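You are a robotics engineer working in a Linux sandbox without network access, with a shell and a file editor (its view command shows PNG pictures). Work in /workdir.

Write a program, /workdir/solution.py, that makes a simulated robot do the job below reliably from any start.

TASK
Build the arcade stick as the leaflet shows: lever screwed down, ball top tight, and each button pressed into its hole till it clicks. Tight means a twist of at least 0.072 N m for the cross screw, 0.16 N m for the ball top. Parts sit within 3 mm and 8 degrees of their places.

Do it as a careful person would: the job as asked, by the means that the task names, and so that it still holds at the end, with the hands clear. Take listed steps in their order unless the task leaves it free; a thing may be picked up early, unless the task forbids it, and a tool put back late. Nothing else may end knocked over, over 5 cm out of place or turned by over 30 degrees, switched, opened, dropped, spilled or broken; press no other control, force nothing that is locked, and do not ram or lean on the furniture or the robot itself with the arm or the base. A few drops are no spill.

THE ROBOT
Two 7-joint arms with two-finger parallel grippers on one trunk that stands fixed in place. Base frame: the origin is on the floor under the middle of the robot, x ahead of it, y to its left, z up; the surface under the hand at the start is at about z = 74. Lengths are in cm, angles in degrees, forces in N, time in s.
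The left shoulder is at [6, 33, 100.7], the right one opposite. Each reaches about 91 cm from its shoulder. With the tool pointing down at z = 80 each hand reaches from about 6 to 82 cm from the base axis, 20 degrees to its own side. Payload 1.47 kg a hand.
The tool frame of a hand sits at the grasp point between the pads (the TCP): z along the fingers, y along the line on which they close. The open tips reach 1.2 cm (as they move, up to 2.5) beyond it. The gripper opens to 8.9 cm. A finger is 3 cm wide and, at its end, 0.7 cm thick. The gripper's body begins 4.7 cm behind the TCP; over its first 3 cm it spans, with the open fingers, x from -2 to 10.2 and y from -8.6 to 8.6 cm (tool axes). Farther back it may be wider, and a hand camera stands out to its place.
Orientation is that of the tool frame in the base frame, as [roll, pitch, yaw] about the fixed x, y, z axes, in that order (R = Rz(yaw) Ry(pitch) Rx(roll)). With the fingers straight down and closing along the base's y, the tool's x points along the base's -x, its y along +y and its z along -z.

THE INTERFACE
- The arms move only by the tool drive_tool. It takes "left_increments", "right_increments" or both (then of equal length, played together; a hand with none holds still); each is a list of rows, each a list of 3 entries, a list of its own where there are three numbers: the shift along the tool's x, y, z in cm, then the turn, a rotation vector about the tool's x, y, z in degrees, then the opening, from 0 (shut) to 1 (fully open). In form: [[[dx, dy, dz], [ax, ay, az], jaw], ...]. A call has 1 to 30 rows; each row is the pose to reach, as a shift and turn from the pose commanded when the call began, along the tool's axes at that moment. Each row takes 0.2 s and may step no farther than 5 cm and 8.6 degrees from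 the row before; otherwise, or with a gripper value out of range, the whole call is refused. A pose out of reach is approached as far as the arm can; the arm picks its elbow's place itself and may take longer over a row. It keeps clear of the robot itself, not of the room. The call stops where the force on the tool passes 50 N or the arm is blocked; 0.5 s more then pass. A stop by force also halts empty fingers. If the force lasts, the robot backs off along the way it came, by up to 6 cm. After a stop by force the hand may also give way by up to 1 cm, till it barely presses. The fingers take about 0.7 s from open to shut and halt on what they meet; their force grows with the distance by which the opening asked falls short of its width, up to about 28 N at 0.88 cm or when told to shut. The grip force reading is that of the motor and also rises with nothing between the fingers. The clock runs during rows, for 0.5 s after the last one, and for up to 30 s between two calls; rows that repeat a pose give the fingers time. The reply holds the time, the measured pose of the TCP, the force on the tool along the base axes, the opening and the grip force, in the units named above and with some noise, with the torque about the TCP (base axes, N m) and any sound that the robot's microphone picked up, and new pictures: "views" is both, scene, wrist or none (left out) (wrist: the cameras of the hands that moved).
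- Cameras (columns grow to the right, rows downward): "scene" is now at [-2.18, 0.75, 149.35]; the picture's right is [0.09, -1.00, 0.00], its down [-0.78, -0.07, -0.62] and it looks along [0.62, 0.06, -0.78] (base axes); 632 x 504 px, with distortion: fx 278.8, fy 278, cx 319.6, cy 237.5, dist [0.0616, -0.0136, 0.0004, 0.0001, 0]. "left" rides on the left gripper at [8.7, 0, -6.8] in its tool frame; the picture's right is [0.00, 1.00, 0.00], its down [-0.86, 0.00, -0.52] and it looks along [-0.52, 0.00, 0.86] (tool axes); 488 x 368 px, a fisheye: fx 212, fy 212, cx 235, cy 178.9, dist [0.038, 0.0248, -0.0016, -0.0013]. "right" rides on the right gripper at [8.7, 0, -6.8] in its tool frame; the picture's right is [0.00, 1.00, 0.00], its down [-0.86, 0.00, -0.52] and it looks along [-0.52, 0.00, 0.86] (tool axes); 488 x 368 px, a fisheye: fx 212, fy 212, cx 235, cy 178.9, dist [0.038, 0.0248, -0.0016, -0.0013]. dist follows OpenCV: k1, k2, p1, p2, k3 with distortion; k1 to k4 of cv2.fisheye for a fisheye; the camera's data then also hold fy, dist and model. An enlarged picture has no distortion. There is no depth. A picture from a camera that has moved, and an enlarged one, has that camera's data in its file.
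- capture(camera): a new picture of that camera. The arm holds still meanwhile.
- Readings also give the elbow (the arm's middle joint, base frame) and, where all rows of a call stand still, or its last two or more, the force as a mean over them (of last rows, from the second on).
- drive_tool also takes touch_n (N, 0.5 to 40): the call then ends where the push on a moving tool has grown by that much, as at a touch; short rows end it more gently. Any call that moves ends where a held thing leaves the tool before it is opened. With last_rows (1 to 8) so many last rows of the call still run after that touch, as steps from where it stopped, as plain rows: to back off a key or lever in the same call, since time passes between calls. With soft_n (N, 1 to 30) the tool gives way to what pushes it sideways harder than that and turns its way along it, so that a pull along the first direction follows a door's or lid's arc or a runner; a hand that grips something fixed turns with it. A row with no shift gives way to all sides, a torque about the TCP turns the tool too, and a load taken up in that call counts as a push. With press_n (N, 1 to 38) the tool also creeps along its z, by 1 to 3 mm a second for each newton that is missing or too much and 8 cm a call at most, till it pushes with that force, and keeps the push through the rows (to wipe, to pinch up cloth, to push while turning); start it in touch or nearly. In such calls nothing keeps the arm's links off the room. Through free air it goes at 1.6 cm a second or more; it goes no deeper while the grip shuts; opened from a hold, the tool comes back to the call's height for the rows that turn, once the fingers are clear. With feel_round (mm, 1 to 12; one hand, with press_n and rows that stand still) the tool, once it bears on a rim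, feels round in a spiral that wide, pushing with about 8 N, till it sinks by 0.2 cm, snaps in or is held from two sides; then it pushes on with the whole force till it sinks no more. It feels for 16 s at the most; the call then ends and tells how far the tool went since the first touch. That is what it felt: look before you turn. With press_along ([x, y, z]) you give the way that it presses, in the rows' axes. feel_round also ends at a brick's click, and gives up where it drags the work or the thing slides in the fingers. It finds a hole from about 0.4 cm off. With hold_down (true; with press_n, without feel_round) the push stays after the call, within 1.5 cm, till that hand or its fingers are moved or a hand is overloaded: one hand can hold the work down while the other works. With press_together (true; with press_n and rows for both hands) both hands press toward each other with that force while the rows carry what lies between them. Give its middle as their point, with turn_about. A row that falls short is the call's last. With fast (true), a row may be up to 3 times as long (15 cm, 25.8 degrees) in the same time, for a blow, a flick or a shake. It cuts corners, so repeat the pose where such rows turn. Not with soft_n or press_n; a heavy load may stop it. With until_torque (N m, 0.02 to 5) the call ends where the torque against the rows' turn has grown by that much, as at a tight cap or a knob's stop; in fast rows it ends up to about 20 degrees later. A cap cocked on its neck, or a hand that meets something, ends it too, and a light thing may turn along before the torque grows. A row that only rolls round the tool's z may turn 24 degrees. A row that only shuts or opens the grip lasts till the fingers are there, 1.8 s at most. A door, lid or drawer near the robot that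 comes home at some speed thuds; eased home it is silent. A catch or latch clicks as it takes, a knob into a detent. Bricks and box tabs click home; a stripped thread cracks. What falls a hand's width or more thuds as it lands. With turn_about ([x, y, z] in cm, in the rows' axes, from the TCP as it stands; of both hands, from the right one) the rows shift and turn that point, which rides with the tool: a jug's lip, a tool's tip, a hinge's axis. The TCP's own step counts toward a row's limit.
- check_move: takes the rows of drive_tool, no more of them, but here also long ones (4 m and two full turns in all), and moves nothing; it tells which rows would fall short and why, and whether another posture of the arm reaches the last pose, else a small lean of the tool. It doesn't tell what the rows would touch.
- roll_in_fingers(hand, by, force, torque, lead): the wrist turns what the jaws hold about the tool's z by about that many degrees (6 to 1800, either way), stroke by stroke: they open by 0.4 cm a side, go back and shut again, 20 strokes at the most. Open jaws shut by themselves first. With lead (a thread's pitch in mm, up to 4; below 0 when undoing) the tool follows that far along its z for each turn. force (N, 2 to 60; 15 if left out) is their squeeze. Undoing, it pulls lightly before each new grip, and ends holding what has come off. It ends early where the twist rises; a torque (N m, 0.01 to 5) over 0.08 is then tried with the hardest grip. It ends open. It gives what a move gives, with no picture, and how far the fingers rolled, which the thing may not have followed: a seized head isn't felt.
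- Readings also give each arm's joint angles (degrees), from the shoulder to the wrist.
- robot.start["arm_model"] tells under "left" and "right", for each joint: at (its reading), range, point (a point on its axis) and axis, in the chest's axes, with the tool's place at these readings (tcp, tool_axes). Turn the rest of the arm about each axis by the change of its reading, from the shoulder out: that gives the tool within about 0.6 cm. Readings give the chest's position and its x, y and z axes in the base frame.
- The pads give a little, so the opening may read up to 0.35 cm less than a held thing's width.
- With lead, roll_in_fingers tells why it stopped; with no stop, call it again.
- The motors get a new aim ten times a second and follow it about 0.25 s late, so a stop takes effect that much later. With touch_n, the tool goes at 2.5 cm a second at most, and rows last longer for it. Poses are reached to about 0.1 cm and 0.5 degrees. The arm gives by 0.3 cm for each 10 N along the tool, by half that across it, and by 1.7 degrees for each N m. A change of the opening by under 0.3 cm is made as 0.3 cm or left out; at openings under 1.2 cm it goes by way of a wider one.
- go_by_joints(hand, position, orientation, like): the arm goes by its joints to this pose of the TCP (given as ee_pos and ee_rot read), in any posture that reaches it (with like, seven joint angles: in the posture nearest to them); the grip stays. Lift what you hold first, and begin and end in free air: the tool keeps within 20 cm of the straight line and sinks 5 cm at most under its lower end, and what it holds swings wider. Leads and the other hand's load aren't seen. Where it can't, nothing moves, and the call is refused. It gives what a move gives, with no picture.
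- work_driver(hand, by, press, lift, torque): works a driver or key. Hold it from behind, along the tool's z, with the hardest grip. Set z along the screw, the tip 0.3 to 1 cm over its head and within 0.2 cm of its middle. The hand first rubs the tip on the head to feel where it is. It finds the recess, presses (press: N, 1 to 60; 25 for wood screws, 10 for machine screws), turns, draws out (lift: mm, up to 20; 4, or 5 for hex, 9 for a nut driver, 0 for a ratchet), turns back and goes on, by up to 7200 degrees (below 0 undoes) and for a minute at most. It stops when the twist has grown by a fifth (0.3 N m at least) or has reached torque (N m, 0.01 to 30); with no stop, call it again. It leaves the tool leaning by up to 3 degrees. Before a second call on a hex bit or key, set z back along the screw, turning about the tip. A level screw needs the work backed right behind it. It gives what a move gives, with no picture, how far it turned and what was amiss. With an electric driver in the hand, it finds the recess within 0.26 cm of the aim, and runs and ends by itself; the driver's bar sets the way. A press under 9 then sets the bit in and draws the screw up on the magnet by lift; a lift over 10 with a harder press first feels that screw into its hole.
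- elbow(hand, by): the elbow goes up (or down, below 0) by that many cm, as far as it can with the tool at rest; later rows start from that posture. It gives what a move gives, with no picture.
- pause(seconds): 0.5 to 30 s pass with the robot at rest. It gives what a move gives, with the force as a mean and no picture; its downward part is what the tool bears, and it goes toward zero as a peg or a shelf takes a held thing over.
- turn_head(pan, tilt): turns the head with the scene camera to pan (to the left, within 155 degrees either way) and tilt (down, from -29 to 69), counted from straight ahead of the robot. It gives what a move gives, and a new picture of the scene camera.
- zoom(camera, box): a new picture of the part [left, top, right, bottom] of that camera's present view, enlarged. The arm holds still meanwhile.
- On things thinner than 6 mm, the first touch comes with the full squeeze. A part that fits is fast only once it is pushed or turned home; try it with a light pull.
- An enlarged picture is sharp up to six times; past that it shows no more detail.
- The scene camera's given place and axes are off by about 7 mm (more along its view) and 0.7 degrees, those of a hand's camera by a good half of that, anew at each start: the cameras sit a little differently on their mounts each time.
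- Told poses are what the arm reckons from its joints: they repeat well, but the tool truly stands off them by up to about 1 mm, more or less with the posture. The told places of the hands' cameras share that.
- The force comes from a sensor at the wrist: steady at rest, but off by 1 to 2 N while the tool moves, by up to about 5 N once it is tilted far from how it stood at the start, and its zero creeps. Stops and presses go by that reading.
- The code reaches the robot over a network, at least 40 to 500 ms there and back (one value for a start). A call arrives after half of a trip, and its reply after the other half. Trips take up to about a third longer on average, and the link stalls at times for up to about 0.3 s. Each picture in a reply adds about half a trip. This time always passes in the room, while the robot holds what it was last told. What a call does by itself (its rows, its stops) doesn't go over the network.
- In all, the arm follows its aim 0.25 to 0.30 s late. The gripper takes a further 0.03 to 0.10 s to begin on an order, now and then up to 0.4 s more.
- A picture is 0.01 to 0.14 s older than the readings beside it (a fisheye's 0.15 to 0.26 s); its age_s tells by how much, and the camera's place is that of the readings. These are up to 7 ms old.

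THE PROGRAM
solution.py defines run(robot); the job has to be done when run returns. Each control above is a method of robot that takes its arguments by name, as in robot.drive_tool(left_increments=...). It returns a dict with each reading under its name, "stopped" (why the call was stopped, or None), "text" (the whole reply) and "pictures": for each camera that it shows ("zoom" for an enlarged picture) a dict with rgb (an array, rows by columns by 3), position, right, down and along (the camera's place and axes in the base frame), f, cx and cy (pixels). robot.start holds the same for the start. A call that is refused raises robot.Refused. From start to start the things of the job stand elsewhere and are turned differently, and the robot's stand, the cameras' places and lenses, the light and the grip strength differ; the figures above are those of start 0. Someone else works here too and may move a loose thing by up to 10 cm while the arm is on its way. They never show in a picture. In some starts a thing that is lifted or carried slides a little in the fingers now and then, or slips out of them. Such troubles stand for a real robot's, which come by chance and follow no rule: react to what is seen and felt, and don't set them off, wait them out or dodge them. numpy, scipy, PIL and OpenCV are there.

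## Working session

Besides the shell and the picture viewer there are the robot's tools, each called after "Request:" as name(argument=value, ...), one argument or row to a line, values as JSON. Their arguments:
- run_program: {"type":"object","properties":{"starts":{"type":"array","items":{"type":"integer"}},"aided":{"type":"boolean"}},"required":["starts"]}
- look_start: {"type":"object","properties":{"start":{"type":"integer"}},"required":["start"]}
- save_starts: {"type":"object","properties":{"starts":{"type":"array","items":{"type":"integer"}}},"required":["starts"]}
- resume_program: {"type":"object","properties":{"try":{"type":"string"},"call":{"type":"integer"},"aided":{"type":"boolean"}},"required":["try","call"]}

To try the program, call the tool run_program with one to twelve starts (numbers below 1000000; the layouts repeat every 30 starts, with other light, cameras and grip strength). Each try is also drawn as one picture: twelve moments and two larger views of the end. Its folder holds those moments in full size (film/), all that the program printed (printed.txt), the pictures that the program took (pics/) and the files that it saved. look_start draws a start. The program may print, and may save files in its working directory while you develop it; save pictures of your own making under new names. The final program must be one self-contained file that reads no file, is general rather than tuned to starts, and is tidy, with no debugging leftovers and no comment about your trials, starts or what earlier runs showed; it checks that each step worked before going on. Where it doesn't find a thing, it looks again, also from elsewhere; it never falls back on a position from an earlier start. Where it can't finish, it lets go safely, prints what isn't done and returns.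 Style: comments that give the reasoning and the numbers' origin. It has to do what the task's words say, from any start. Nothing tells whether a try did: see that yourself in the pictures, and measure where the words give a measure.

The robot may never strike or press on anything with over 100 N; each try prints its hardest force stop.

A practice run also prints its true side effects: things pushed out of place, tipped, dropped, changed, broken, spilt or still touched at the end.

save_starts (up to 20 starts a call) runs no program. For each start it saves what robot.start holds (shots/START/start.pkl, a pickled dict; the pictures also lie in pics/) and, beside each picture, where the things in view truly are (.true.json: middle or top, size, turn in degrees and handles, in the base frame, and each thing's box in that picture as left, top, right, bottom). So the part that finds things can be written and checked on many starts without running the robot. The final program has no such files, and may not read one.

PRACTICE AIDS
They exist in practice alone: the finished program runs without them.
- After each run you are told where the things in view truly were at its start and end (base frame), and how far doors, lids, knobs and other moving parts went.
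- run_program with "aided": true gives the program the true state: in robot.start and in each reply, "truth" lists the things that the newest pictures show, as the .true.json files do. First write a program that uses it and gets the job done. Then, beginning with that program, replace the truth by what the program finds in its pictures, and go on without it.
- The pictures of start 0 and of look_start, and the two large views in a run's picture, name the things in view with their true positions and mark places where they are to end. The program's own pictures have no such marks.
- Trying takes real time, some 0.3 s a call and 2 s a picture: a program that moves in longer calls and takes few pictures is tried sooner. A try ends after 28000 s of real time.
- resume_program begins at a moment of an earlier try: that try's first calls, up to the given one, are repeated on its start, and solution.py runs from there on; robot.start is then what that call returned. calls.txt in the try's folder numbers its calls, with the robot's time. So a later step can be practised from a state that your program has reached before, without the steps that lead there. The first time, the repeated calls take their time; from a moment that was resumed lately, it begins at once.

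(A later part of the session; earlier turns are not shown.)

```bash
cd /workdir/dev; cat p1_core.py
```

```text
"""Builds the arcade stick: lever, two screws, dust washer, ball top, eight buttons.

Lengths are in cm and angles in degrees, in the robot's base frame, unless said otherwise.
"""
import math

import cv2
import numpy as np
from scipy import ndimage, optimize
from scipy.spatial.transform import Rotation

TABLE = 74.0                    # height of the table top, from the robot's description
UP = np.array([0.0, 0.0, 1.0])
LEVEL = np.eye(3)[:2]           # the two level directions
FULL_OPEN = 8.88                # the opening that the gripper reads when told 1


class Failed(Exception):
    """A step did not work out; the text says which and how."""


# ---------------------------------------------------------------- geometry

def turn(vector):
    """Rotation matrix (or matrices) of a rotation vector in degrees."""
    return Rotation.from_rotvec(np.array(vector, float), degrees=True).as_matrix()


def turn_of(matrix):
    """Rotation vector, in degrees, of a rotation matrix (or matrices)."""
    return Rotation.from_matrix(matrix).as_rotvec(degrees=True)


def heading(angle):
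    """Level unit vector at this angle from the base's x."""
    return np.array([math.cos(math.radians(angle)), math.sin(math.radians(angle)), 0.0])


def bearing(vector):
    return math.degrees(math.atan2(vector[1], vector[0]))


def unit(vector):
    return vector / (np.linalg.norm(vector, axis=-1, keepdims=True) + 1e-12)


def level_gap(a, b):
    return math.hypot(a[0] - b[0], a[1] - b[1])


def at_height(point, z):
    return np.array([point[0], point[1], z], float)


def wrap(angle, period=360.0):
    return (angle + period / 2) % period - period / 2


def tool_axes(facing, lean=0.0):
    """Axes of a tool that points down with its camera toward `facing`.

    `lean` swings the fingertips toward `facing`, about the line on which the fingers close, so the
    pads stay upright and can still take an upright round thing.
    """
    return turn(facing * UP) @ np.diag([1.0, -1.0, -1.0]) @ turn([0, lean, 0])


def tip_reach(width):
    """How far the fingertips lie beyond the TCP; measured by touching the table at these openings."""
    return float(np.interp(width, [0, 0.8, 2.2, 3.6, 5.3, 7.0, 8.9], [2.47, 2.52, 2.54, 2.49, 2.25, 1.87, 1.25]))


# ---------------------------------------------------------------- the room, as far as the arms must avoid it

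class Block:
    """An upright prism from the table to `top`: a rectangle with rounded corners (or a circle)."""

    def __init__(self, centre, top, length=0.0, width=0.0, yaw=0.0, radius=0.0):
        self.centre, self.top, self.radius = at_height(centre, 0.0), top, radius
        self.half = np.array([length, width]) / 2
        self.axes = turn(yaw * UP)[:2, :2]

    def level_distance(self, points):
        beyond = np.abs((points[..., :2] - self.centre[:2]) @ self.axes) - self.half
        outside = np.hypot(np.maximum(beyond[..., 0], 0), np.maximum(beyond[..., 1], 0))
        return outside + np.minimum(beyond.max(-1), 0) - self.radius

    def distance(self, points):
        aside, above = self.level_distance(points), points[..., 2] - self.top
        return np.hypot(np.maximum(aside, 0), np.maximum(above, 0)) + np.minimum(np.maximum(aside, above), 0)


class Room(dict):
    """The blocks that stand for each known thing, by the thing's name."""

    def blocks(self, skip=()):
        return [block for name, blocks in self.items() if name not in skip for block in blocks]

    def distance(self, points, skip=()):
        """Distance of each point from the nearest thing that isn't in `skip`."""
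        flat = points.reshape(-1, 3)
        least = np.full(len(flat), 99.0)
        for block in self.blocks(skip):
            near = flat[:, 2] < block.top + 10      # 10 cm exceeds any sphere's radius with its margin
            least[near] = np.minimum(least[near], block.distance(flat[near]))
        return least.reshape(points.shape[:-1])


# ---------------------------------------------------------------- the arm

# Spheres round the links, matched to the arm's outline in head camera pictures: the joint that
# carries the sphere (from 0), its place from the shoulder with all joints at zero (y outward), its
# radius. The radii include 1 cm for what that match may have missed.
ARM_SPHERES = np.array([
    (2, 0, 0, 12, 7), (2, 0, 0, 20, 7), (2, 3, -1, 27, 7), (3, 5.25, -1, 29.3, 7), (3, 5.25, 7, 29.3, 7),
    (3, 0, 8, 34, 6.5), (3, -2.5, 4, 39, 6.5), (3, -2.5, 0, 45, 6), (4, -2.5, 0, 51, 6), (4, -2.5, 5, 57, 5.5),
    (4, -2.5, 5, 63.5, 5.5), (5, -2.5, -1, 63.5, 6), (5, -10.1, 0, 63.5, 6), (5, -10.1, 0, 70, 5.2)])


def hand_spheres(width):
    """Spheres (x, y, z, radius in the tool frame) round a hand whose fingers stand `width` apart."""
    tip = tip_reach(width)
    spheres = [(0, -3, -6.9, 2.4), (0, 0, -6.9, 2.4), (0, 3, -6.9, 2.4),       # body
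               (0, -2, -11, 3.5), (0, 2, -11, 3.5), (0, 0, -15, 4.2),
               (-3.9, 0, -9.4, 1.9), (-3.9, 0, -12, 1.9),                       # counterweight
               (9.2, 0, -7.2, 2.4), (6.3, 0, -10.5, 1.2)]                       # camera and its stalk
    for side in (-1, 1):
        pad = width / 2
        spheres += [(x, side * (pad + 0.35), tip - back, 0.37)
                    for x in (-1.15, -0.4, 0.4, 1.15) for back in (0.37, 1.2)]
        spheres += [(x, side * (pad + 0.5), tip - back, 0.7) for x in (-0.8, 0.8) for back in (2.2, 3.6)]
        spheres += [(0, side * (pad + 0.7), tip - 1.5, 0.6), (0, side * (pad + 0.8), tip - 5.4, 1.5),
                    (0, side * (pad + 2.9), tip - 7.2, 1.5)]                    # rib and knuckles
    return np.array(spheres)


class Arm:
    """Kinematics of one arm, from the model that the robot gives. Works on many postures at once."""

    def __init__(self, model, chest):
        self.low, self.high = np.array(model['range']).T
        axes, shift, points, directions = np.eye(3), np.zeros(3), [], []
        for point, axis, reading in zip(model['point'], model['axis'], model['at']):
            point, axis = np.array(point), unit(np.array(axis))
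            points.append(axes @ point + shift + chest)
            directions.append(axes @ axis)
            back = turn(-reading * axis)
            shift, axes = shift + axes @ (point - back @ point), axes @ back
        self.points, self.directions = np.array(points), np.array(directions)
        self.tcp = axes @ model['tcp'] + shift + chest
        self.tool = Rotation.from_matrix(axes @ np.array(model['tool_axes']).T).as_matrix()
        self.shoulder = self.points[0]
        self.side = np.sign(self.shoulder[1])       # the arms mirror each other
        self.cross = np.array([np.cross(np.eye(3), axis) for axis in self.directions])

    def links(self, joints):
        angles = np.radians(np.atleast_2d(joints))[:, :, None, None]
        steps = np.eye(3) + np.sin(angles) * self.cross + (1 - np.cos(angles)) * (self.cross @ self.cross)
        axes, shifts = np.empty_like(steps), np.empty(steps.shape[:3])
        rotation, shift = np.broadcast_to(np.eye(3), steps[:, 0].shape), 0.0
        for j, point in enumerate(self.points):
            shift = shift + (rotation @ (point - steps[:, j] @ point)[..., None])[..., 0]
            rotation = rotation @ steps[:, j]
            axes[:, j], shifts[:, j] = rotation, shift
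        return axes, shifts

    def solve(self, joints, position, axes, rounds):
        """Least joint motion to these tool poses, which is how the robot itself follows rows.

        Returns the postures and how far each falls short (a radian counts as 20 cm).
        """
        joints = np.array(np.atleast_2d(joints), float)
        for done in range(rounds + 1):
            rotations, shifts = self.links(joints)
            tcp = rotations[:, 6] @ self.tcp + shifts[:, 6]
            now = rotations[:, 6] @ self.tool
            error = np.hstack([position - tcp, 20 * np.radians(turn_of(axes @ now.transpose(0, 2, 1)))])
            if done == rounds:
                return joints, np.linalg.norm(error, axis=1)
            spin = np.einsum('njab,jb->nja', rotations, self.directions)
            pivot = np.einsum('njab,jb->nja', rotations, self.points) + shifts
            jacobian = np.concatenate([np.cross(spin, tcp[:, None] - pivot), 20 * spin], 2)
            pull = np.linalg.solve(jacobian.transpose(0, 2, 1) @ jacobian + 0.5 * np.eye(6), error[..., None])
            step = np.degrees(jacobian @ pull)[..., 0]
            step *= np.minimum(1, 15 / (np.abs(step).max(1, keepdims=True) + 1e-9))
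            joints = np.clip(joints + step, self.low, self.high)

    def polar(self, position, axes, last_joint=0.0):
        """A pose as (azimuth, radius, height, tilt about two level axes, yaw), seen from the shoulder.

        The yaw is the camera's side, from straight outward; it is unwound so as to match the last
        joint, which is at its ends when the camera faces the shoulder.
        """
        azimuth = bearing(position - self.shoulder)
        local = turn(-azimuth * UP) @ axes
        swing = np.cross(-UP, local[:, 2])
        tilt = unit(swing) * math.degrees(math.atan2(np.linalg.norm(swing), -local[2, 2]))
        yaw, expected = bearing((turn(-tilt) @ local)[:, 0]), self.side * last_joint
        return np.array([azimuth, level_gap(position, self.shoulder), position[2], tilt[0], tilt[1],
                         expected + wrap(yaw - expected)])

    def poses(self, polar):
        """Positions and axes of an array of polar poses."""
        flat = polar.reshape(-1, 6)
        round_shoulder = turn(flat[:, :1] * UP)
        position = self.shoulder * [1, 1, 0] + round_shoulder[:, :, 0] * flat[:, 1:2] + flat[:, 2:3] * UP
        axes = round_shoulder @ turn(np.c_[flat[:, 3:5], np.zeros(len(flat))]) @ turn(flat[:, 5:] * UP)
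        shape = polar.shape[:-1]
        return position.reshape(*shape, 3), (axes @ tool_axes(0)).reshape(*shape, 3, 3)

    def upright_postures(self, position, axes):
        """Postures with the elbow up that reach these poses, and how far each falls short."""
        polar = np.array([self.polar(p, a) for p, a in zip(position, axes)])
        seed = np.tile([0.0, 15, 0, 95, 0, 70, 0], (len(polar), 1))
        seed[:, 0], seed[:, 6] = -self.side * polar[:, 0], self.side * polar[:, 5]
        return self.solve(seed, position, axes, 25)

    def strained(self, joints):
        """True where a joint is within 4 degrees of its end, or the arm nearly straight (J4 near 23)."""
        return ((joints < self.low + 4) | (joints > self.high - 4)).any(-1) | (joints[..., 3] < 38)

    def spheres(self, joints, on_tool):
        """Centres and radii of the arm's spheres, followed by those of `on_tool`."""
        rotations, shifts = self.links(joints)
        link = np.r_[ARM_SPHERES[:, 0].astype(int), np.full(len(on_tool), 6)]
        at_zero = np.vstack([self.shoulder + ARM_SPHERES[:, 1:4] * [1, self.side, 1],
                             self.tcp + on_tool[:, :3] @ self.tool.T])
        centres = np.einsum('nsab,sb->nsa', rotations[:, link], at_zero) + shifts[:, link]
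        return centres, np.r_[ARM_SPHERES[:, 4], on_tool[:, 3]]


# ---------------------------------------------------------------- moving a hand

NOTHING = np.zeros((0, 4))
TRAVEL_MARGIN = 1.5     # room kept round the hand on its way; things are mapped to about 0.7 cm


class Hand:
    """One arm with its gripper: plans clear paths and drives them."""

    def __init__(self, robot, name, room):
        self.robot, self.name, self.room = robot, name, room
        self.arm = Arm(robot.start['arm_model'][name], np.array(robot.start['chest position']))
        self.opening = FULL_OPEN    # the opening last asked for
        self.held = None            # the Held part, if any
        self.partner = None         # the other hand; only one works at a time
        self.heard = ''             # the sounds since this was last emptied
        self.read(robot.start)

    def read(self, reply):
        def value(key):
            return np.array(reply[f'{self.name}_{key}'], float)
        self.reply, self.position, self.joints = reply, value('ee_pos'), value('joint angles')
        self.axes = Rotation.from_euler('xyz', value('ee_rot'), degrees=True).as_matrix()
        self.width, self.force = float(value('width')), value('force')
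        self.heard += str(reply.get('heard') or '')
        return reply

    def to_base(self, point):
        return self.position + self.axes @ point

    def to_tool(self, point):
        return (point - self.position) @ self.axes

    # ---- driving

    def rows(self, positions, axes):
        """Rows through these poses. They count from the measured pose, so errors don't add up."""
        jaw = float(np.clip(self.opening / FULL_OPEN, 0, 1))
        return [[self.to_tool(p).tolist(), turn_of(self.axes.T @ a).tolist(), jaw] for p, a in zip(positions, axes)]

    def drive(self, positions, axes, **options):
        """Drives through the poses, 30 rows to a call. Returns why it stopped, or None."""
        for first in range(0, len(positions), 30):
            rows = self.rows(positions[first:first + 30], axes[first:first + 30])
            if self.read(self.robot.drive_tool(**{self.name + '_increments': rows}, **options))['stopped']:
                return self.reply['stopped']
        return None

    def line(self, position, axes=None, step=2.0, about=np.zeros(3)):
        """Poses on the straight way from here; the tool point `about` goes straight while the tool turns."""
        axes = self.axes if axes is None else axes
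        start, end, spin = self.to_base(about), position + axes @ about, turn_of(self.axes.T @ axes)
        count = max(1, math.ceil(np.linalg.norm(end - start) / step), math.ceil(np.linalg.norm(spin) / 7))
        share = np.arange(1, count + 1)[:, None] / count
        turned = self.axes @ turn(share * spin)
        return start + share * (end - start) - turned @ about, turned

    def move(self, position, axes=None, step=2.0, about=np.zeros(3), **options):
        return self.drive(*self.line(position, axes, step, about), **options)

    def lower(self, position, axes, slowly, touch_n):
        """Goes down to a pose, or till it touches. A stop comes 0.25 s late, so the last stretch is slow."""
        heights = np.arange(self.position[2] - position[2] - 0.5, slowly, -0.5)
        heights = np.r_[heights, np.arange(slowly, 0.01, -0.12), 0]
        return self.drive(position + np.outer(heights, UP), [axes] * len(heights), touch_n=touch_n)

    def shift(self, by, **options):
        return self.move(self.position + by, **options)

    def hold(self, rows=3, **options):
        return self.drive([self.position] * rows, [self.axes] * rows, **options)

    def set_opening(self, width):
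        self.opening = width
        self.hold(4)
        return self.width

    # ---- planning

    def clearances(self, joints, width, load, skip=()):
        """For each posture, how near arm, hand and load (spheres) come to the things, and to the table."""
        centres, radii = self.arm.spheres(joints, np.vstack([hand_spheres(width), load]))
        return (self.room.distance(centres, skip) - radii).min(1), (centres[..., 2] - TABLE - radii).min(1)

    def rate(self, positions, axes, width, load=NOTHING, skip=()):
        """Clearance from the things at each pose with the elbow up; minus infinity where the pose can't be had."""
        joints, short = self.arm.upright_postures(positions, axes)
        things, table = self.clearances(joints, width, load, skip)
        return np.where((short < 0.05) & ~self.arm.strained(joints) & (table > 0.3), things, -np.inf)

    def rehearse(self, positions, axes):
        """Postures along several paths (path, pose, ...) from here, and which paths can be followed."""
        joints, along = np.tile(self.joints, (len(positions), 1)), []
        able = np.ones(len(positions), bool)
        for k in range(positions.shape[1]):
            joints, short = self.arm.solve(joints, positions[:, k], axes[:, k], 2)
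            able &= (short < 0.3) & ((joints > self.arm.low + 1) & (joints < self.arm.high - 1)).all(1)
            along.append(joints)
        return np.stack(along, 1), able & ~self.arm.strained(joints)

    def routes(self, goal):
        """Ways to a polar pose: straight, or up, round the shoulder and down, at several heights."""
        here = self.arm.polar(self.position, self.axes, self.joints[6])
        yield np.linspace(here, goal, 6)
        for height in (84, 88, 93, 98, 104, 110):
            if height < max(here[2], goal[2]) - 5:
                continue
            for furthest in (80, 60, 48, 36):
                if furthest < 80 and furthest > max(here[1], goal[1]):
                    continue
                corners = np.array([here, here, here, goal, goal, goal])
                corners[2:4, 2] = np.maximum(corners[2:4, 2], height)
                corners[2:4, 1] = np.minimum(corners[2:4, 1], furthest)
                for end, inner in ((1, 2), (4, 3)):
                    # Leave and arrive upright for as long as the arm reaches that high.
                    rise = 99 if corners[end, 1] < 62 else 5
                    corners[end, 2] = min(corners[inner, 2], corners[end, 2] + rise)
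                yield corners

    @staticmethod
    def sample(corners):
        """Polar poses along the corners, no farther apart than one row may step."""
        poses = []
        for a, b in zip(corners[:-1], corners[1:]):
            change = np.abs(b - a)
            shift = math.hypot(math.radians(change[0]) * max(a[1], b[1]), change[1], change[2])
            spin = abs(b[0] - a[0] + b[5] - a[5]) + math.hypot(change[3], change[4])
            spin += change[0] * math.radians(max(math.hypot(a[3], a[4]), math.hypot(b[3], b[4])))
            count = math.ceil(max(shift / 3.5, spin / 7.5) - 1e-6)
            poses += [a + (b - a) * k / count for k in range(1, count + 1)]
        return np.array(poses or [corners[-1]])

    def plan(self, position, axes):
        """The shortest clear path to a pose, as positions and axes; None if there is none."""
        posture = self.arm.upright_postures(position[None], axes[None])[0][0]
        paths = sorted(map(self.sample, self.routes(self.arm.polar(position, axes, posture[6]))), key=len)
        longest = len(paths[-1])
        positions, turned = self.arm.poses(np.array([np.pad(p, ((0, longest - len(p)), (0, 0)), 'edge') for p in paths]))
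        joints, able = self.rehearse(positions, turned)
        width, load = (self.width, self.held.spheres()) if self.held else (self.opening, NOTHING)
        for k in np.flatnonzero(able):
            count = len(paths[k])
            steps = np.vstack([self.joints, joints[k, :count]])
            halves = np.linspace(0, count, 2 * count + 1)
            postures = np.array([np.interp(halves, range(count + 1), angles) for angles in steps.T]).T
            clear = np.minimum(*self.clearances(postures, width, load))
            # The full margin can't be had right at the ends, which lie close to the work.
            asked = np.minimum.reduce([np.full(len(halves), TRAVEL_MARGIN), clear[0] - 0.3 + 0.2 * halves,
                                       max(clear[-1], 0.2) - 0.1 + 0.2 * (count - halves)])
            if (clear >= asked).all():
                return positions[k, :count], turned[k, :count]
        return None

    def travel(self, position, axes):
        """Goes to a pose by a clear path, if need be by way of the rest pose. False if there is no way."""
        if not self.partner.rest():
            raise Failed(f'the {self.partner.name} hand cannot get out of the way')
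        path = self.plan(position, axes)
        if path is None and self.rest():
            path = self.plan(position, axes)
        if path is None:
            return False
        stopped = self.drive(*path)
        if stopped:
            raise Failed(f'the {self.name} hand did not get through: {stopped}')
        return True

    def go(self, position, axes):
        if not self.travel(position, axes):
            raise Failed(f'the {self.name} hand finds no clear way')

    def rest(self):
        """Goes high up beside the table's middle, out of the other arm's and the head camera's way.

        Rows let the elbow wander, so there it is set upright again.
        """
        position = self.arm.shoulder + 26 * heading(32 * self.arm.side)
        position[2] = 108
        axes = tool_axes(32 * self.arm.side)
        if np.linalg.norm(position - self.position) > 2:
            path = self.plan(position, axes)
            if path is None or self.drive(*path):
                return False
        like = self.arm.upright_postures(position[None], axes[None])[0][0]
        if np.abs(like - self.joints).max() > 12:
            self.read(self.robot.go_by_joints(
                hand=self.name, position=position.tolist(), like=like.tolist(),
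                orientation=Rotation.from_matrix(axes).as_euler('xyz', degrees=True).tolist()))
        return True
```

```bash
cd /workdir/dev; cat p2_view.py p3_parts.py
```

```text
# ---------------------------------------------------------------- pictures

class View:
    """An enlarged picture (these have no distortion), with its camera's true place.

    `error` is how the camera sits on its mount: a turn and a shift along the camera's told axes.
    """

    def __init__(self, picture, error):
        self.rgb = picture['rgb'].astype(np.float32)
        self.told_eye = np.array(picture['position'], float)
        told = np.array([picture['right'], picture['down'], picture['along']], float).T
        self.told_axes = Rotation.from_matrix(told).as_matrix()
        self.f, self.centre = picture['f'], np.array([picture['cx'], picture['cy']])
        self.correct(error)

    def correct(self, error):
        self.axes = self.told_axes @ turn(error[:3])
        self.eye = self.told_eye + self.told_axes @ error[3:]

    def project(self, points):
        local = (points - self.eye) @ self.axes
        return self.centre + self.f * local[..., :2] / np.maximum(local[..., 2:], 1e-3)

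    def rays(self, pixels):
        flat = (np.asarray(pixels, float) - self.centre) / self.f
        return unit(np.concatenate([flat, np.ones_like(flat[..., :1])], -1) @ self.axes.T)

    def on_plane(self, pixels, z):
        rays = self.rays(pixels)
        return self.eye + rays * (z - self.eye[2]) / np.minimum(rays[..., 2:], -1e-3)

    def scale(self, point):
        """Pixels per cm at a point."""
        return self.f / ((point - self.eye) @ self.axes[:, 2])

    def shows(self, pixels, border=2):
        size = np.array(self.rgb.shape[1::-1])
        return ((pixels >= border) & (pixels <= size - 1 - border)).all(-1)

    def colours(self, pixels, image=None):
        """The picture's values at these pixels (an array of any shape), interpolated."""
        image = self.rgb if image is None else image
        grid = pixels.astype(np.float32).reshape(-1, *pixels.shape[-2:])
        values = cv2.remap(image, grid[..., 0], grid[..., 1], cv2.INTER_LINEAR, borderMode=cv2.BORDER_REPLICATE)
        return values.reshape(*pixels.shape[:-1], *image.shape[2:])


class Camera:
    """Takes enlarged pictures of places in the room."""

    def __init__(self, robot, name, hand=None):
        self.robot, self.name, self.hand = robot, name, hand
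        self.error = np.zeros(6)
        self.lens = robot.start['pictures'][name]
        self.place = self.lens['position'], np.array([self.lens[k] for k in ('right', 'down', 'along')]).T
        if hand:
            self.mount = hand.to_tool(self.place[0]), hand.axes.T @ self.place[1]

    def eyes(self, positions, axes):
        """Where a hand's camera is at these poses of the tool."""
        return positions + axes @ self.mount[0]

    def pixels(self, points):
        """Where points lie in the whole, distorted picture."""
        eye, axes = (self.hand.to_base(self.mount[0]), self.hand.axes @ self.mount[1]) if self.hand else self.place
        x, y, z = ((points - eye - axes @ self.error[3:]) @ axes @ turn(self.error[:3])).T
        k, off_axis = self.lens['dist'], np.hypot(x, y) + 1e-9
        if self.lens['model'] == 'fisheye':
            angle = np.arctan2(off_axis, z)
            radius = angle * (1 + sum(k[i] * angle ** (2 * i + 2) for i in range(4)))
        else:
            radius = off_axis / z
            radius = radius * (1 + k[0] * radius ** 2 + k[1] * radius ** 4)
        return np.c_[self.lens['cx'] + self.lens['f'] * radius * x / off_axis,
                     self.lens['cy'] + self.lens['fy'] * radius * y / off_axis]

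    def look(self, point, radius):
        """A picture that takes in `radius` round a point."""
        if self.hand:
            # Hand pictures are up to 0.26 s old, so the arm has to have been still for that long.
            self.hand.read(self.robot.pause(seconds=0.5))
        middle, *rim = self.pixels(np.vstack([point, point + radius * np.eye(3)]))
        size = np.array(self.lens['rgb'].shape[1::-1])
        half = np.clip(np.linalg.norm(rim - middle, axis=1).max(), 28, 130 if self.hand else 200)    # 28: enlarged six times
        middle = np.clip(middle, half, size - half)
        reply = self.robot.zoom(camera=self.name, box=np.r_[middle - half, middle + half].tolist())
        view = View(reply['pictures']['zoom'], self.error)
        view.tool = self.hand and (self.hand.position, self.hand.axes, self.hand.width)
        view.load = self.hand.held.spheres() if self.hand and self.hand.held else NOTHING
        return view


# ---------------------------------------------------------------- fitting outlines to pictures

def circle(centre, radius, axes=np.eye(3), count=36):
    """Points of a circle about the z of `axes`, each with its tangent: an array (count, 2, 3)."""
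    angles = (np.arange(count) + 0.5) * 2 * np.pi / count
    out = np.c_[np.cos(angles), np.sin(angles)] @ axes[:, :2].T
    return np.stack([centre + radius * out, np.cross(axes[:, 2], out)], 1)


def segment(start, end, count):
    """Points of a straight edge with their tangents, keeping off the corners."""
    share = np.linspace(0.1, 0.9, count)[:, None]
    return np.stack([start + share * (end - start), np.tile(unit(end - start), (count, 1))], 1)


def rectangle(centre, length, width, axes, count):
    corners = centre + (np.array([(1, -1), (1, 1), (-1, 1), (-1, -1), (1, -1)]) * [length / 2, width / 2]) @ axes[:, :2].T
    return np.vstack([segment(a, b, count) for a, b in zip(corners[:-1], corners[1:])])


def edge_normals(view, outline):
    """Pixels of an outline, and the normals that point out of it (seen from above, if it is level)."""
    pixels = view.project(outline[:, 0])
    along = unit(view.project(outline[:, 0] + 0.01 * outline[:, 1]) - pixels)
    return pixels, np.c_[-along[:, 1], along[:, 0]]


def find_edges(view, outline, reach, rising=0):
    """For each point of an outline, the picture's best edge within `reach` pixels across it.

    `rising` is 1 where the picture must get lighter along the normal, -1 darker, 0 if either may be.
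    Returns the edges' pixels, the normals, and the edges' strengths (grey levels per pixel).
    """
    pixels, normals = edge_normals(view, outline)
    reach = int(math.ceil(reach))
    across = np.arange(-reach - 4, reach + 5)
    spots = pixels[:, None] + across[:, None] * normals[:, None]
    along = normals[:, None, ::-1] * [1.5, -1.5]
    profile = np.mean([view.colours(spots + k * along) for k in (-1, 0, 1)], 0)
    slope = ndimage.gaussian_filter1d(profile, 1.2, axis=1, order=1, mode='nearest')
    rising = np.broadcast_to(rising, len(outline))[:, None]
    strength = np.where(rising == 0, np.sqrt((slope ** 2).mean(2)), rising * slope.mean(2))
    peak = (strength >= np.roll(strength, 1, 1)) & (strength > np.roll(strength, -1, 1)) & (np.abs(across) <= reach)
    # The root keeps a strong edge nearby from outbidding a fair one in the right place.
    merit = np.where(peak, np.sqrt(np.maximum(strength, 0)) * np.exp(-(across / (reach + 1.0)) ** 2), 0)
    best, rows = np.clip(merit.argmax(1), 1, len(across) - 2), np.arange(len(outline))
    before, at, after = (strength[rows, best + k] for k in (-1, 0, 1))
    offset = across[best] + np.clip((after - before) / (4 * at - 2 * before - 2 * after + 1e-6), -1, 1)
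    found = pixels + offset[:, None] * normals
    return found, normals, np.where((merit.max(1) > 0) & view.shows(found, 4), at, 0)


EDGE_FLOOR = 1.2    # grey levels per pixel; the grain of the pictures stays under this


def fit(views, shape, guess, spread, reaches):
    """Moves a shape's parameters till its outline lies on the edges in the views.

    shape(parameters, view) gives the outline; with details=True also which of its points can be seen
    and how the picture changes across them. `spread` is how far each parameter may lie from the
    guess, `reaches` how far (in cm) edges are sought in each round. Returns the parameters and the
    share of the visible outline that lies within a pixel and a half of an edge.
    """
    guess, spread = np.array(guess, float), np.array(spread, float)
    now = guess.copy()
    for reach in (*reaches, None):
        targets, visible = [], 0
        for view in views:
            outline, seen, rising = shape(now, view, details=True)
            seen = seen & view.shows(view.project(outline[:, 0]), 5)
            pixels = 2 if reach is None else max(2.5, reach * view.scale(outline[:, 0].mean(0)))
            found, normals, strength = find_edges(view, outline, pixels, rising)
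            keep = seen & (strength > EDGE_FLOOR)
            visible += seen.sum()
            targets.append((view, keep, found[keep], normals[keep], np.minimum(1, strength[keep] / 4),
                            np.full(keep.sum(), max(0.7, pixels / 4))))

        def misses(parameters):
            return np.concatenate([((view.project(shape(parameters, view)[keep, 0]) - found) * normals).sum(1)
                                   for view, keep, found, normals, _, _ in targets])

        if reach is None:
            return now, float((np.abs(misses(now)) < 1.5).sum() / max(visible, 1))
        trust, usual = (np.concatenate([target[k] for target in targets]) for k in (4, 5))
        miss = misses(now)
        slopes = np.array([(misses(now + step) - miss) / 1e-3 for step in np.diag(spread * 1e-3)]).T
        change = np.zeros(len(now))
        for _ in range(6):
            # Neighbouring points share their errors, so four of them count as one.
            weight = trust / usual ** 2 / (1 + ((miss + slopes @ change) / usual) ** 2) / 4
            change = -np.linalg.solve((slopes.T * weight) @ slopes + np.eye(len(now)),
                                      (slopes.T * weight) @ miss + (now - guess) / spread)
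        now = now + change * spread


def meets_box(starts, rays, low, high):
    """Which rays, from their starts on, pass through an axis-aligned box."""
    ends = (np.array([low, high], float)[:, None] - starts) / np.where(np.abs(rays) < 1e-9, 1e-9, rays)
    return np.maximum(ends.min(0).max(1), 0) < ends.max(0).min(1)


def meets_cylinder(starts, rays, bottom, top, radius):
    """Which rays, from their starts on, pass through a cylinder about z."""
    ends = (np.array([[bottom], [top]]) - starts[:, 2]) / np.where(np.abs(rays[:, 2]) < 1e-9, 1e-9, rays[:, 2])
    speed = (rays[:, :2] ** 2).sum(1) + 1e-12
    nearest = -(starts[:, :2] * rays[:, :2]).sum(1) / speed
    inside = nearest ** 2 - ((starts[:, :2] ** 2).sum(1) - radius ** 2) / speed
    half = np.sqrt(np.maximum(inside, 0))
    return (inside > 0) & (np.maximum(np.maximum(ends.min(0), nearest - half), 0) < np.minimum(ends.max(0), nearest + half))


def behind_hand(view, points):
    """Which points the camera's own fingers and gripper hide, or what they hold."""
    if not view.tool:
        return np.zeros(len(points), bool)
    position, axes, width = view.tool
    starts, rays = (points - position) @ axes, (view.eye - points) @ axes
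    pad, tip = width / 2, tip_reach(width)
    hidden = meets_box(starts, rays, (-2.3, -5.3, -20), (2.3, 5.3, -4.5))
    for side in ([1, 1, 1], [1, -1, 1]):
        for low, high in (((-1.6, pad - 0.03, tip - 4.6), (1.6, pad + 0.8, tip + 0.1)),           # pad
                          ((-0.9, pad, tip - 5.5), (0.9, pad + 1.35, tip - 0.75)),                # rib
                          ((-1.8, pad - 0.25, tip - 10), (1.8, pad + 4.5, tip - 4.4))):           # knuckles
            hidden |= meets_box(starts * side, rays * side, low, high)
    for *centre, radius in view.load:
        hidden |= np.linalg.norm(np.cross(centre - starts, unit(rays)), axis=1) < 0.85 * radius
    return hidden


class Solid:
    """A part made of cylinders about its z (bottom, top, radius) and boxes (low, high corner).

    `rims` (height, radius) and the cylinders' sides make its outline, along with any `lines`.
    """

    def __init__(self, cylinders=(), rims=(), boxes=(), lines=np.zeros((0, 2, 3)), rising=0):
        self.cylinders, self.boxes, self.rising = cylinders, boxes, rising
        self.lines = np.vstack([lines] + [circle(z * UP, r, count=int(np.clip(30 * r, 20, 40))) for z, r in rims])

    def outline(self, origin, axes, view, details=False):
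        eye = (view.eye - origin) @ axes
        lines = [self.lines]
        for bottom, top, radius in self.cylinders:
            aside = math.degrees(math.acos(min(1, radius / (math.hypot(eye[0], eye[1]) + 1e-9))))
            for side in (-aside, aside):
                foot = radius * heading(bearing(eye) + side)
                lines.append(segment(foot + bottom * UP, foot + top * UP, int(np.clip(5 * (top - bottom) / radius, 2, 12))))
        local = np.vstack(lines)
        outline = local @ axes.T
        outline[:, 0] += origin
        if not details:
            return outline
        starts, slack = local[:, 0], 0.015      # so that no face hides its own edges
        hidden = behind_hand(view, outline[:, 0])
        for bottom, top, radius in self.cylinders:
            hidden |= meets_cylinder(starts, eye - starts, bottom + slack, top - slack, radius - slack)
        for low, high in self.boxes:
            hidden |= meets_box(starts, eye - starts, np.add(low, slack), np.subtract(high, slack))
        return outline, ~hidden, self.rising


EDGE_WAYS = 12


def edge_maps(rgb, blur):
    """For each of twelve directions, how clearly the picture has an edge across it (0 to 1)."""
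    # Logarithms make an edge count as much in the shade as in the light.
    smooth = cv2.GaussianBlur(np.log(rgb + 25), (0, 0), blur)
    dx, dy = (cv2.Sobel(smooth, cv2.CV_32F, *order, ksize=3) * (blur + 1) / 8 for order in ((1, 0), (0, 1)))
    xx, xy, yy = (dx * dx).mean(2), (dx * dy).mean(2), (dy * dy).mean(2)
    slopes = [np.sqrt(np.maximum(c * c * xx + 2 * c * s * xy + s * s * yy, 0))
              for c, s, _ in (heading(180 * k / EDGE_WAYS).tolist() for k in range(EDGE_WAYS))]
    # The slope along the edge counts against it, so that mere clutter scores low.
    return np.array([np.maximum(slope - 1.5 * along, 0) / (slope + 0.03)
                     for slope, along in zip(slopes, np.roll(slopes, EDGE_WAYS // 2, 0))])


def trials(view, solid, poses, span, grain, directions=LEVEL):
    """Tries a solid in each pose (origin, axes), shifted by up to `span` along two directions.

    Yields (score, origin, axes) for each pose's best shift. `grain` is the shifts' step in cm.
    """
    scale = view.scale(poses[0][0])
    maps = np.pad(edge_maps(view.rgb, max(1.0, 0.8 * grain * scale)), ((0, 0), (1, 1), (1, 1)))
    steps = np.arange(-round(span / grain), round(span / grain) + 1) * grain
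    shifts = np.stack(np.meshgrid(steps, steps), -1).reshape(-1, 2)
    for origin, axes in poses:
        outline, seen, _ = solid.outline(origin, axes, view, details=True)
        if seen.sum() < 12:
            yield 0.0, origin, axes
            continue
        pixels, normals = edge_normals(view, outline[seen])
        way = np.round(np.arctan2(normals[:, 1], normals[:, 0]) * EDGE_WAYS / np.pi).astype(int) % EDGE_WAYS
        moves = np.array([(view.project(outline[seen, 0] + 0.1 * d) - pixels) / 0.1 for d in directions])
        spots = (pixels + np.tensordot(shifts, moves, 1) + 1.5).astype(np.int32)
        scores = maps[way, spots[..., 1].clip(0, maps.shape[1] - 1), spots[..., 0].clip(0, maps.shape[2] - 1)].mean(1)
        yield float(scores.max()), origin + shifts[scores.argmax()] @ directions, axes


def search(*arguments):
    """The best of the trials."""
    return max(trials(*arguments), key=lambda item: item[0])


def settle(views, solid, origin, axes, shifts, turns, reaches, pivot=np.zeros(3)):
    """Fits a solid's pose. It may move by about each of `shifts`, and turn round its point `pivot` by each of `turns`.

    Returns the origin, the axes and the share of the outline that was found.
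    """
    shifts, turns = np.reshape(shifts, (-1, 3)), np.reshape(turns, (-1, 3))

    def pose(amounts):
        turned = turn(amounts[len(shifts):] @ turns) @ axes
        return origin + amounts[:len(shifts)] @ shifts + (axes - turned) @ pivot, turned

    count = len(shifts) + len(turns)
    amounts, share = fit(views, lambda amounts, view, details=False: solid.outline(*pose(amounts), view, details),
                         np.zeros(count), np.ones(count), reaches)
    return (*pose(amounts), share)


# ---------------------------------------------------------------- the parts
# All sizes were measured by fitting these outlines to close pictures from several sides.

# The case's frame lies in the middle of its top, with x from the lever's end to the buttons' end.
CASE_TOP = TABLE + 5.2
CASE_LENGTH, CASE_WIDTH = 29.0, 18.0
SQUARE_HOLE, SQUARE_SIDE = np.array([-8.0, 0, 0]), 3.48
SCREW_HOLES = [SQUARE_HOLE + [0, 3.4, 0], SQUARE_HOLE - [0, 3.4, 0]]
# The buttons in the leaflet's order (steps 6 to 8), each with its hole's place and radius.
BUTTON_HOLES = {name: (np.array([x, y, 0.0]), radius) for name, x, y, radius in (
    ('white', 3.2, 6.4, 1.2), ('grey', 7.7, 6.4, 1.2),
    ('red', 2.0, 0.4, 1.5), ('yellow', 6.0, 1.6, 1.5), ('green', 10.2, 1.6, 1.5),
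    ('blue', 1.4, -4.0, 1.5), ('orange', 5.6, -2.8, 1.5), ('pink', 9.8, -2.8, 1.5))}


def case_solid(filled=()):
    """The case's top: the cream disc, and the dark holes that aren't `filled` yet."""
    disc = circle(np.array([-7.7, -0.05, 0]), 5.6, count=48)
    holes = [circle(place, radius, count=20) for name, (place, radius) in BUTTON_HOLES.items() if name not in filled]
    if 'lever' not in filled:
        holes += [rectangle(SQUARE_HOLE, SQUARE_SIDE, SQUARE_SIDE, np.eye(3), 8)]
        holes += [circle(place, 0.25, count=10) for place in SCREW_HOLES]
    lines = np.vstack([disc] + holes)
    return Solid(lines=lines, rising=np.where(np.arange(len(lines)) < len(disc), -1, 1))


# The lever's frame lies under its foot, with y along the plate.
PLATE_TOP, PLATE_WIDTH, PLATE_LENGTH = 3.25, 4.4, 8.8
LEVER_HEIGHT = 7.4
PLATE_OUTLINE = np.vstack([rectangle(PLATE_TOP * UP, PLATE_WIDTH, PLATE_LENGTH, np.eye(3), 14)]
                          + [circle(np.array([0, y, PLATE_TOP]), 0.3, count=12) for y in (-3.4, 3.4)])
LEVER = Solid([(PLATE_TOP, 3.45, 0.9), (3.45, 6.35, 0.45), (6.35, LEVER_HEIGHT, 0.3)], [(3.45, 0.9), (6.35, 0.45)],
              [((-2.2, -4.4, 3.0), (2.2, 4.4, PLATE_TOP))], PLATE_OUTLINE)
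PLATE_HOLE = Solid(lines=circle(np.zeros(3), 0.3, count=24), rising=1)

# A screw's frame lies under its head, with z from the tip to the head. Lying, it rests on the head's
# rim and on its tip, 80 degrees from upright.
SCREW_LENGTH, HEAD_RADIUS, HEAD_HEIGHT = 1.4, 0.455, 0.3
SCREW = Solid([(-1.3, 0, 0.23), (0, HEAD_HEIGHT, HEAD_RADIUS)],
              [(-1.3, 0.235), (0, HEAD_RADIUS), (HEAD_HEIGHT, HEAD_RADIUS), (0.42, 0.35)])


def tipped(yaw, tilt):
    """Axes of a part whose z leans by `tilt` toward the heading `yaw`."""
    return turn(yaw * UP) @ turn([0, tilt, 0])


def lying_screw(middle, towards_head):
    return at_height(middle, TABLE + 0.45) + 0.48 * heading(towards_head), tipped(towards_head, 80)


# What the camera sees of the fully open fingers, in the tool frame: ends, outer and inner edges.
FINGER_OUTLINE = np.vstack([
    segment(*(np.array(edge) * [1, side, 1])[::-side], 5) for side in (1, -1) for edge in (
        ((1.5, 4.75, 1.0), (1.5, 5.2, 1.0)), ((1.5, 5.24, 0.9), (1.5, 5.24, -0.3)), ((-1.5, 4.48, -1.0), (-1.5, 4.48, 0.7)))])


def calibrate(hand, origin, axes, views):
    """Finds how a hand's camera sits on its mount, from `views` and pictures of the case with the hand turned.

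    The case stays put and the fingers ride along, so whatever makes them seem out of place is the
    mount's error. Returns the case's pose as this arm reckons it.
    """
    camera, shoulder, solid, close = hand.camera, hand.arm.shoulder, case_solid(), []
    outward, distance = bearing(origin - shoulder), level_gap(origin, shoulder)
    for facing, height, lean in ((-140, 16, 0), (-70, 16, 0), (0, 16, 0), (0, 11, 25), (70, 16, 0), (140, 16, 0)):
        # Beyond 60 cm the hand stays nearer and tips outward, so that it can turn and still see the case.
        back = max(distance - 60, 0)
        position = origin + height * UP - back * heading(outward) - 0.2 * lean * heading(outward)
        tool = turn(-1.8 * back * heading(outward + 90)) @ tool_axes(outward + facing, lean)
        if hand.travel(position, tool):
            close.append(camera.look(origin, 14))
    if len(close) < 3:
        raise Failed(f'the {hand.name} hand cannot look at the case from enough sides')
    found = [search(view, solid, [(origin, turn(a * UP) @ axes) for a in range(-6, 7, 2)], 3, 0.15) for view in close]
    origin = np.median([place for _, place, _ in found], 0)
    yaw = bearing(np.mean([turned[:, 0] for _, _, turned in found], 0))
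    views = close + views

    def shape(values, view, details=False):
        view.correct(values[:6])
        place = at_height(values[6:8], CASE_TOP) + values[9:].reshape(-1, 3)[views.index(view)]
        outline, seen, rising = solid.outline(place, turn(values[8] * UP), view, True)
        fingers = FINGER_OUTLINE @ view.tool[1].T + [view.tool[0], np.zeros(3)]
        outline, always = np.vstack([outline, fingers]), np.ones(len(fingers), bool)
        return (outline, np.r_[seen, always], np.r_[rising, always]) if details else outline

    # The mount is off by about 0.4 degrees and 0.4 cm, and each posture by 0.4 mm, by the robot's description.
    values, share = fit(views, shape, np.r_[np.zeros(6), origin[:2], yaw, np.zeros(3 * len(views))],
                        [0.5] * 3 + [0.4] * 3 + [1, 1, 2] + [0.04] * 3 * len(views), (1.0, 0.7, 0.4, 0.3, 0.2, 0.1))
    if share < 0.5:
        raise Failed(f'the {hand.name} camera could not be matched to the case')
    camera.error = values[:6]
    for view in views:
        view.correct(camera.error)
    return at_height(values[6:8], CASE_TOP), turn(values[8] * UP)


# The driver's frame lies at its tip, which stands 0.6 above the table in the block. Its bar lies along y.
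DRIVER_TIP, DRIVER_LENGTH, DRIVER_SIDE = TABLE + 0.6, 22.05, 4.2
DRIVER_TOP = np.vstack([rectangle(21.65 * UP, 4.12, 4.12, np.eye(3), 10)]
                       + [segment(turn(a * UP) @ [0.12, y, 22.05], turn(a * UP) @ [0.6, y, 22.05], 4)    # its white cross
                          for a in (0, 90, 180, 270) for y in (-0.12, 0.12)])
DRIVER_SIDES = np.vstack([segment(*np.array(edge) * [x, y, 1], 10) for x in (-1, 1) for y in (-1, 1)
                          for edge in (((2.06, 1.6, 12), (2.06, 1.6, 17)), ((0.7, 1.95, 11.4), (1.5, 1.95, 11.4)))])
DRIVER = Solid(boxes=[((-2.05, -1.55, 11.4), (2.05, 1.55, 21.6))], lines=np.vstack([DRIVER_TOP, DRIVER_SIDES]))


# The washer's frame lies in the middle of its upper face; on its peg that is 3 above the table.
WASHER_RADIUS, WASHER_TOP = 1.9, TABLE + 3.0
WASHER = Solid(lines=circle(np.zeros(3), WASHER_RADIUS, count=48), rising=1)


BALL_RADIUS = 1.74


class Ball:
    """The ball top's outline: that of a sphere about its frame's origin."""

    @staticmethod
    def outline(origin, axes, view, details=False):
        distance = np.linalg.norm(view.eye - origin)
        toward = (view.eye - origin) / distance
        across = unit(np.cross(view.axes[:, 1], toward))
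        outline = circle(origin + toward * BALL_RADIUS ** 2 / distance,
                         BALL_RADIUS * math.sqrt(1 - (BALL_RADIUS / distance) ** 2),
                         np.array([across, np.cross(toward, across), toward]).T, 48)
        return (outline, ~behind_hand(view, outline[:, 0]), 0) if details else outline


# A button's frame lies under its foot. Its flange is 0.19 wider than its body, its cap 0.22 narrower.
FLANGE_BOTTOM, FLANGE_TOP, BUTTON_HEIGHT = 2.45, 2.8, 3.14


def button_solid(radius):
    flange, cap = radius + 0.185, radius - 0.21
    return Solid([(0.25, FLANGE_BOTTOM, radius), (FLANGE_BOTTOM, FLANGE_TOP, flange), (FLANGE_TOP, BUTTON_HEIGHT, cap)],
                 [(0.25, radius), (FLANGE_BOTTOM, flange), (FLANGE_TOP, flange), (BUTTON_HEIGHT, cap)])
```

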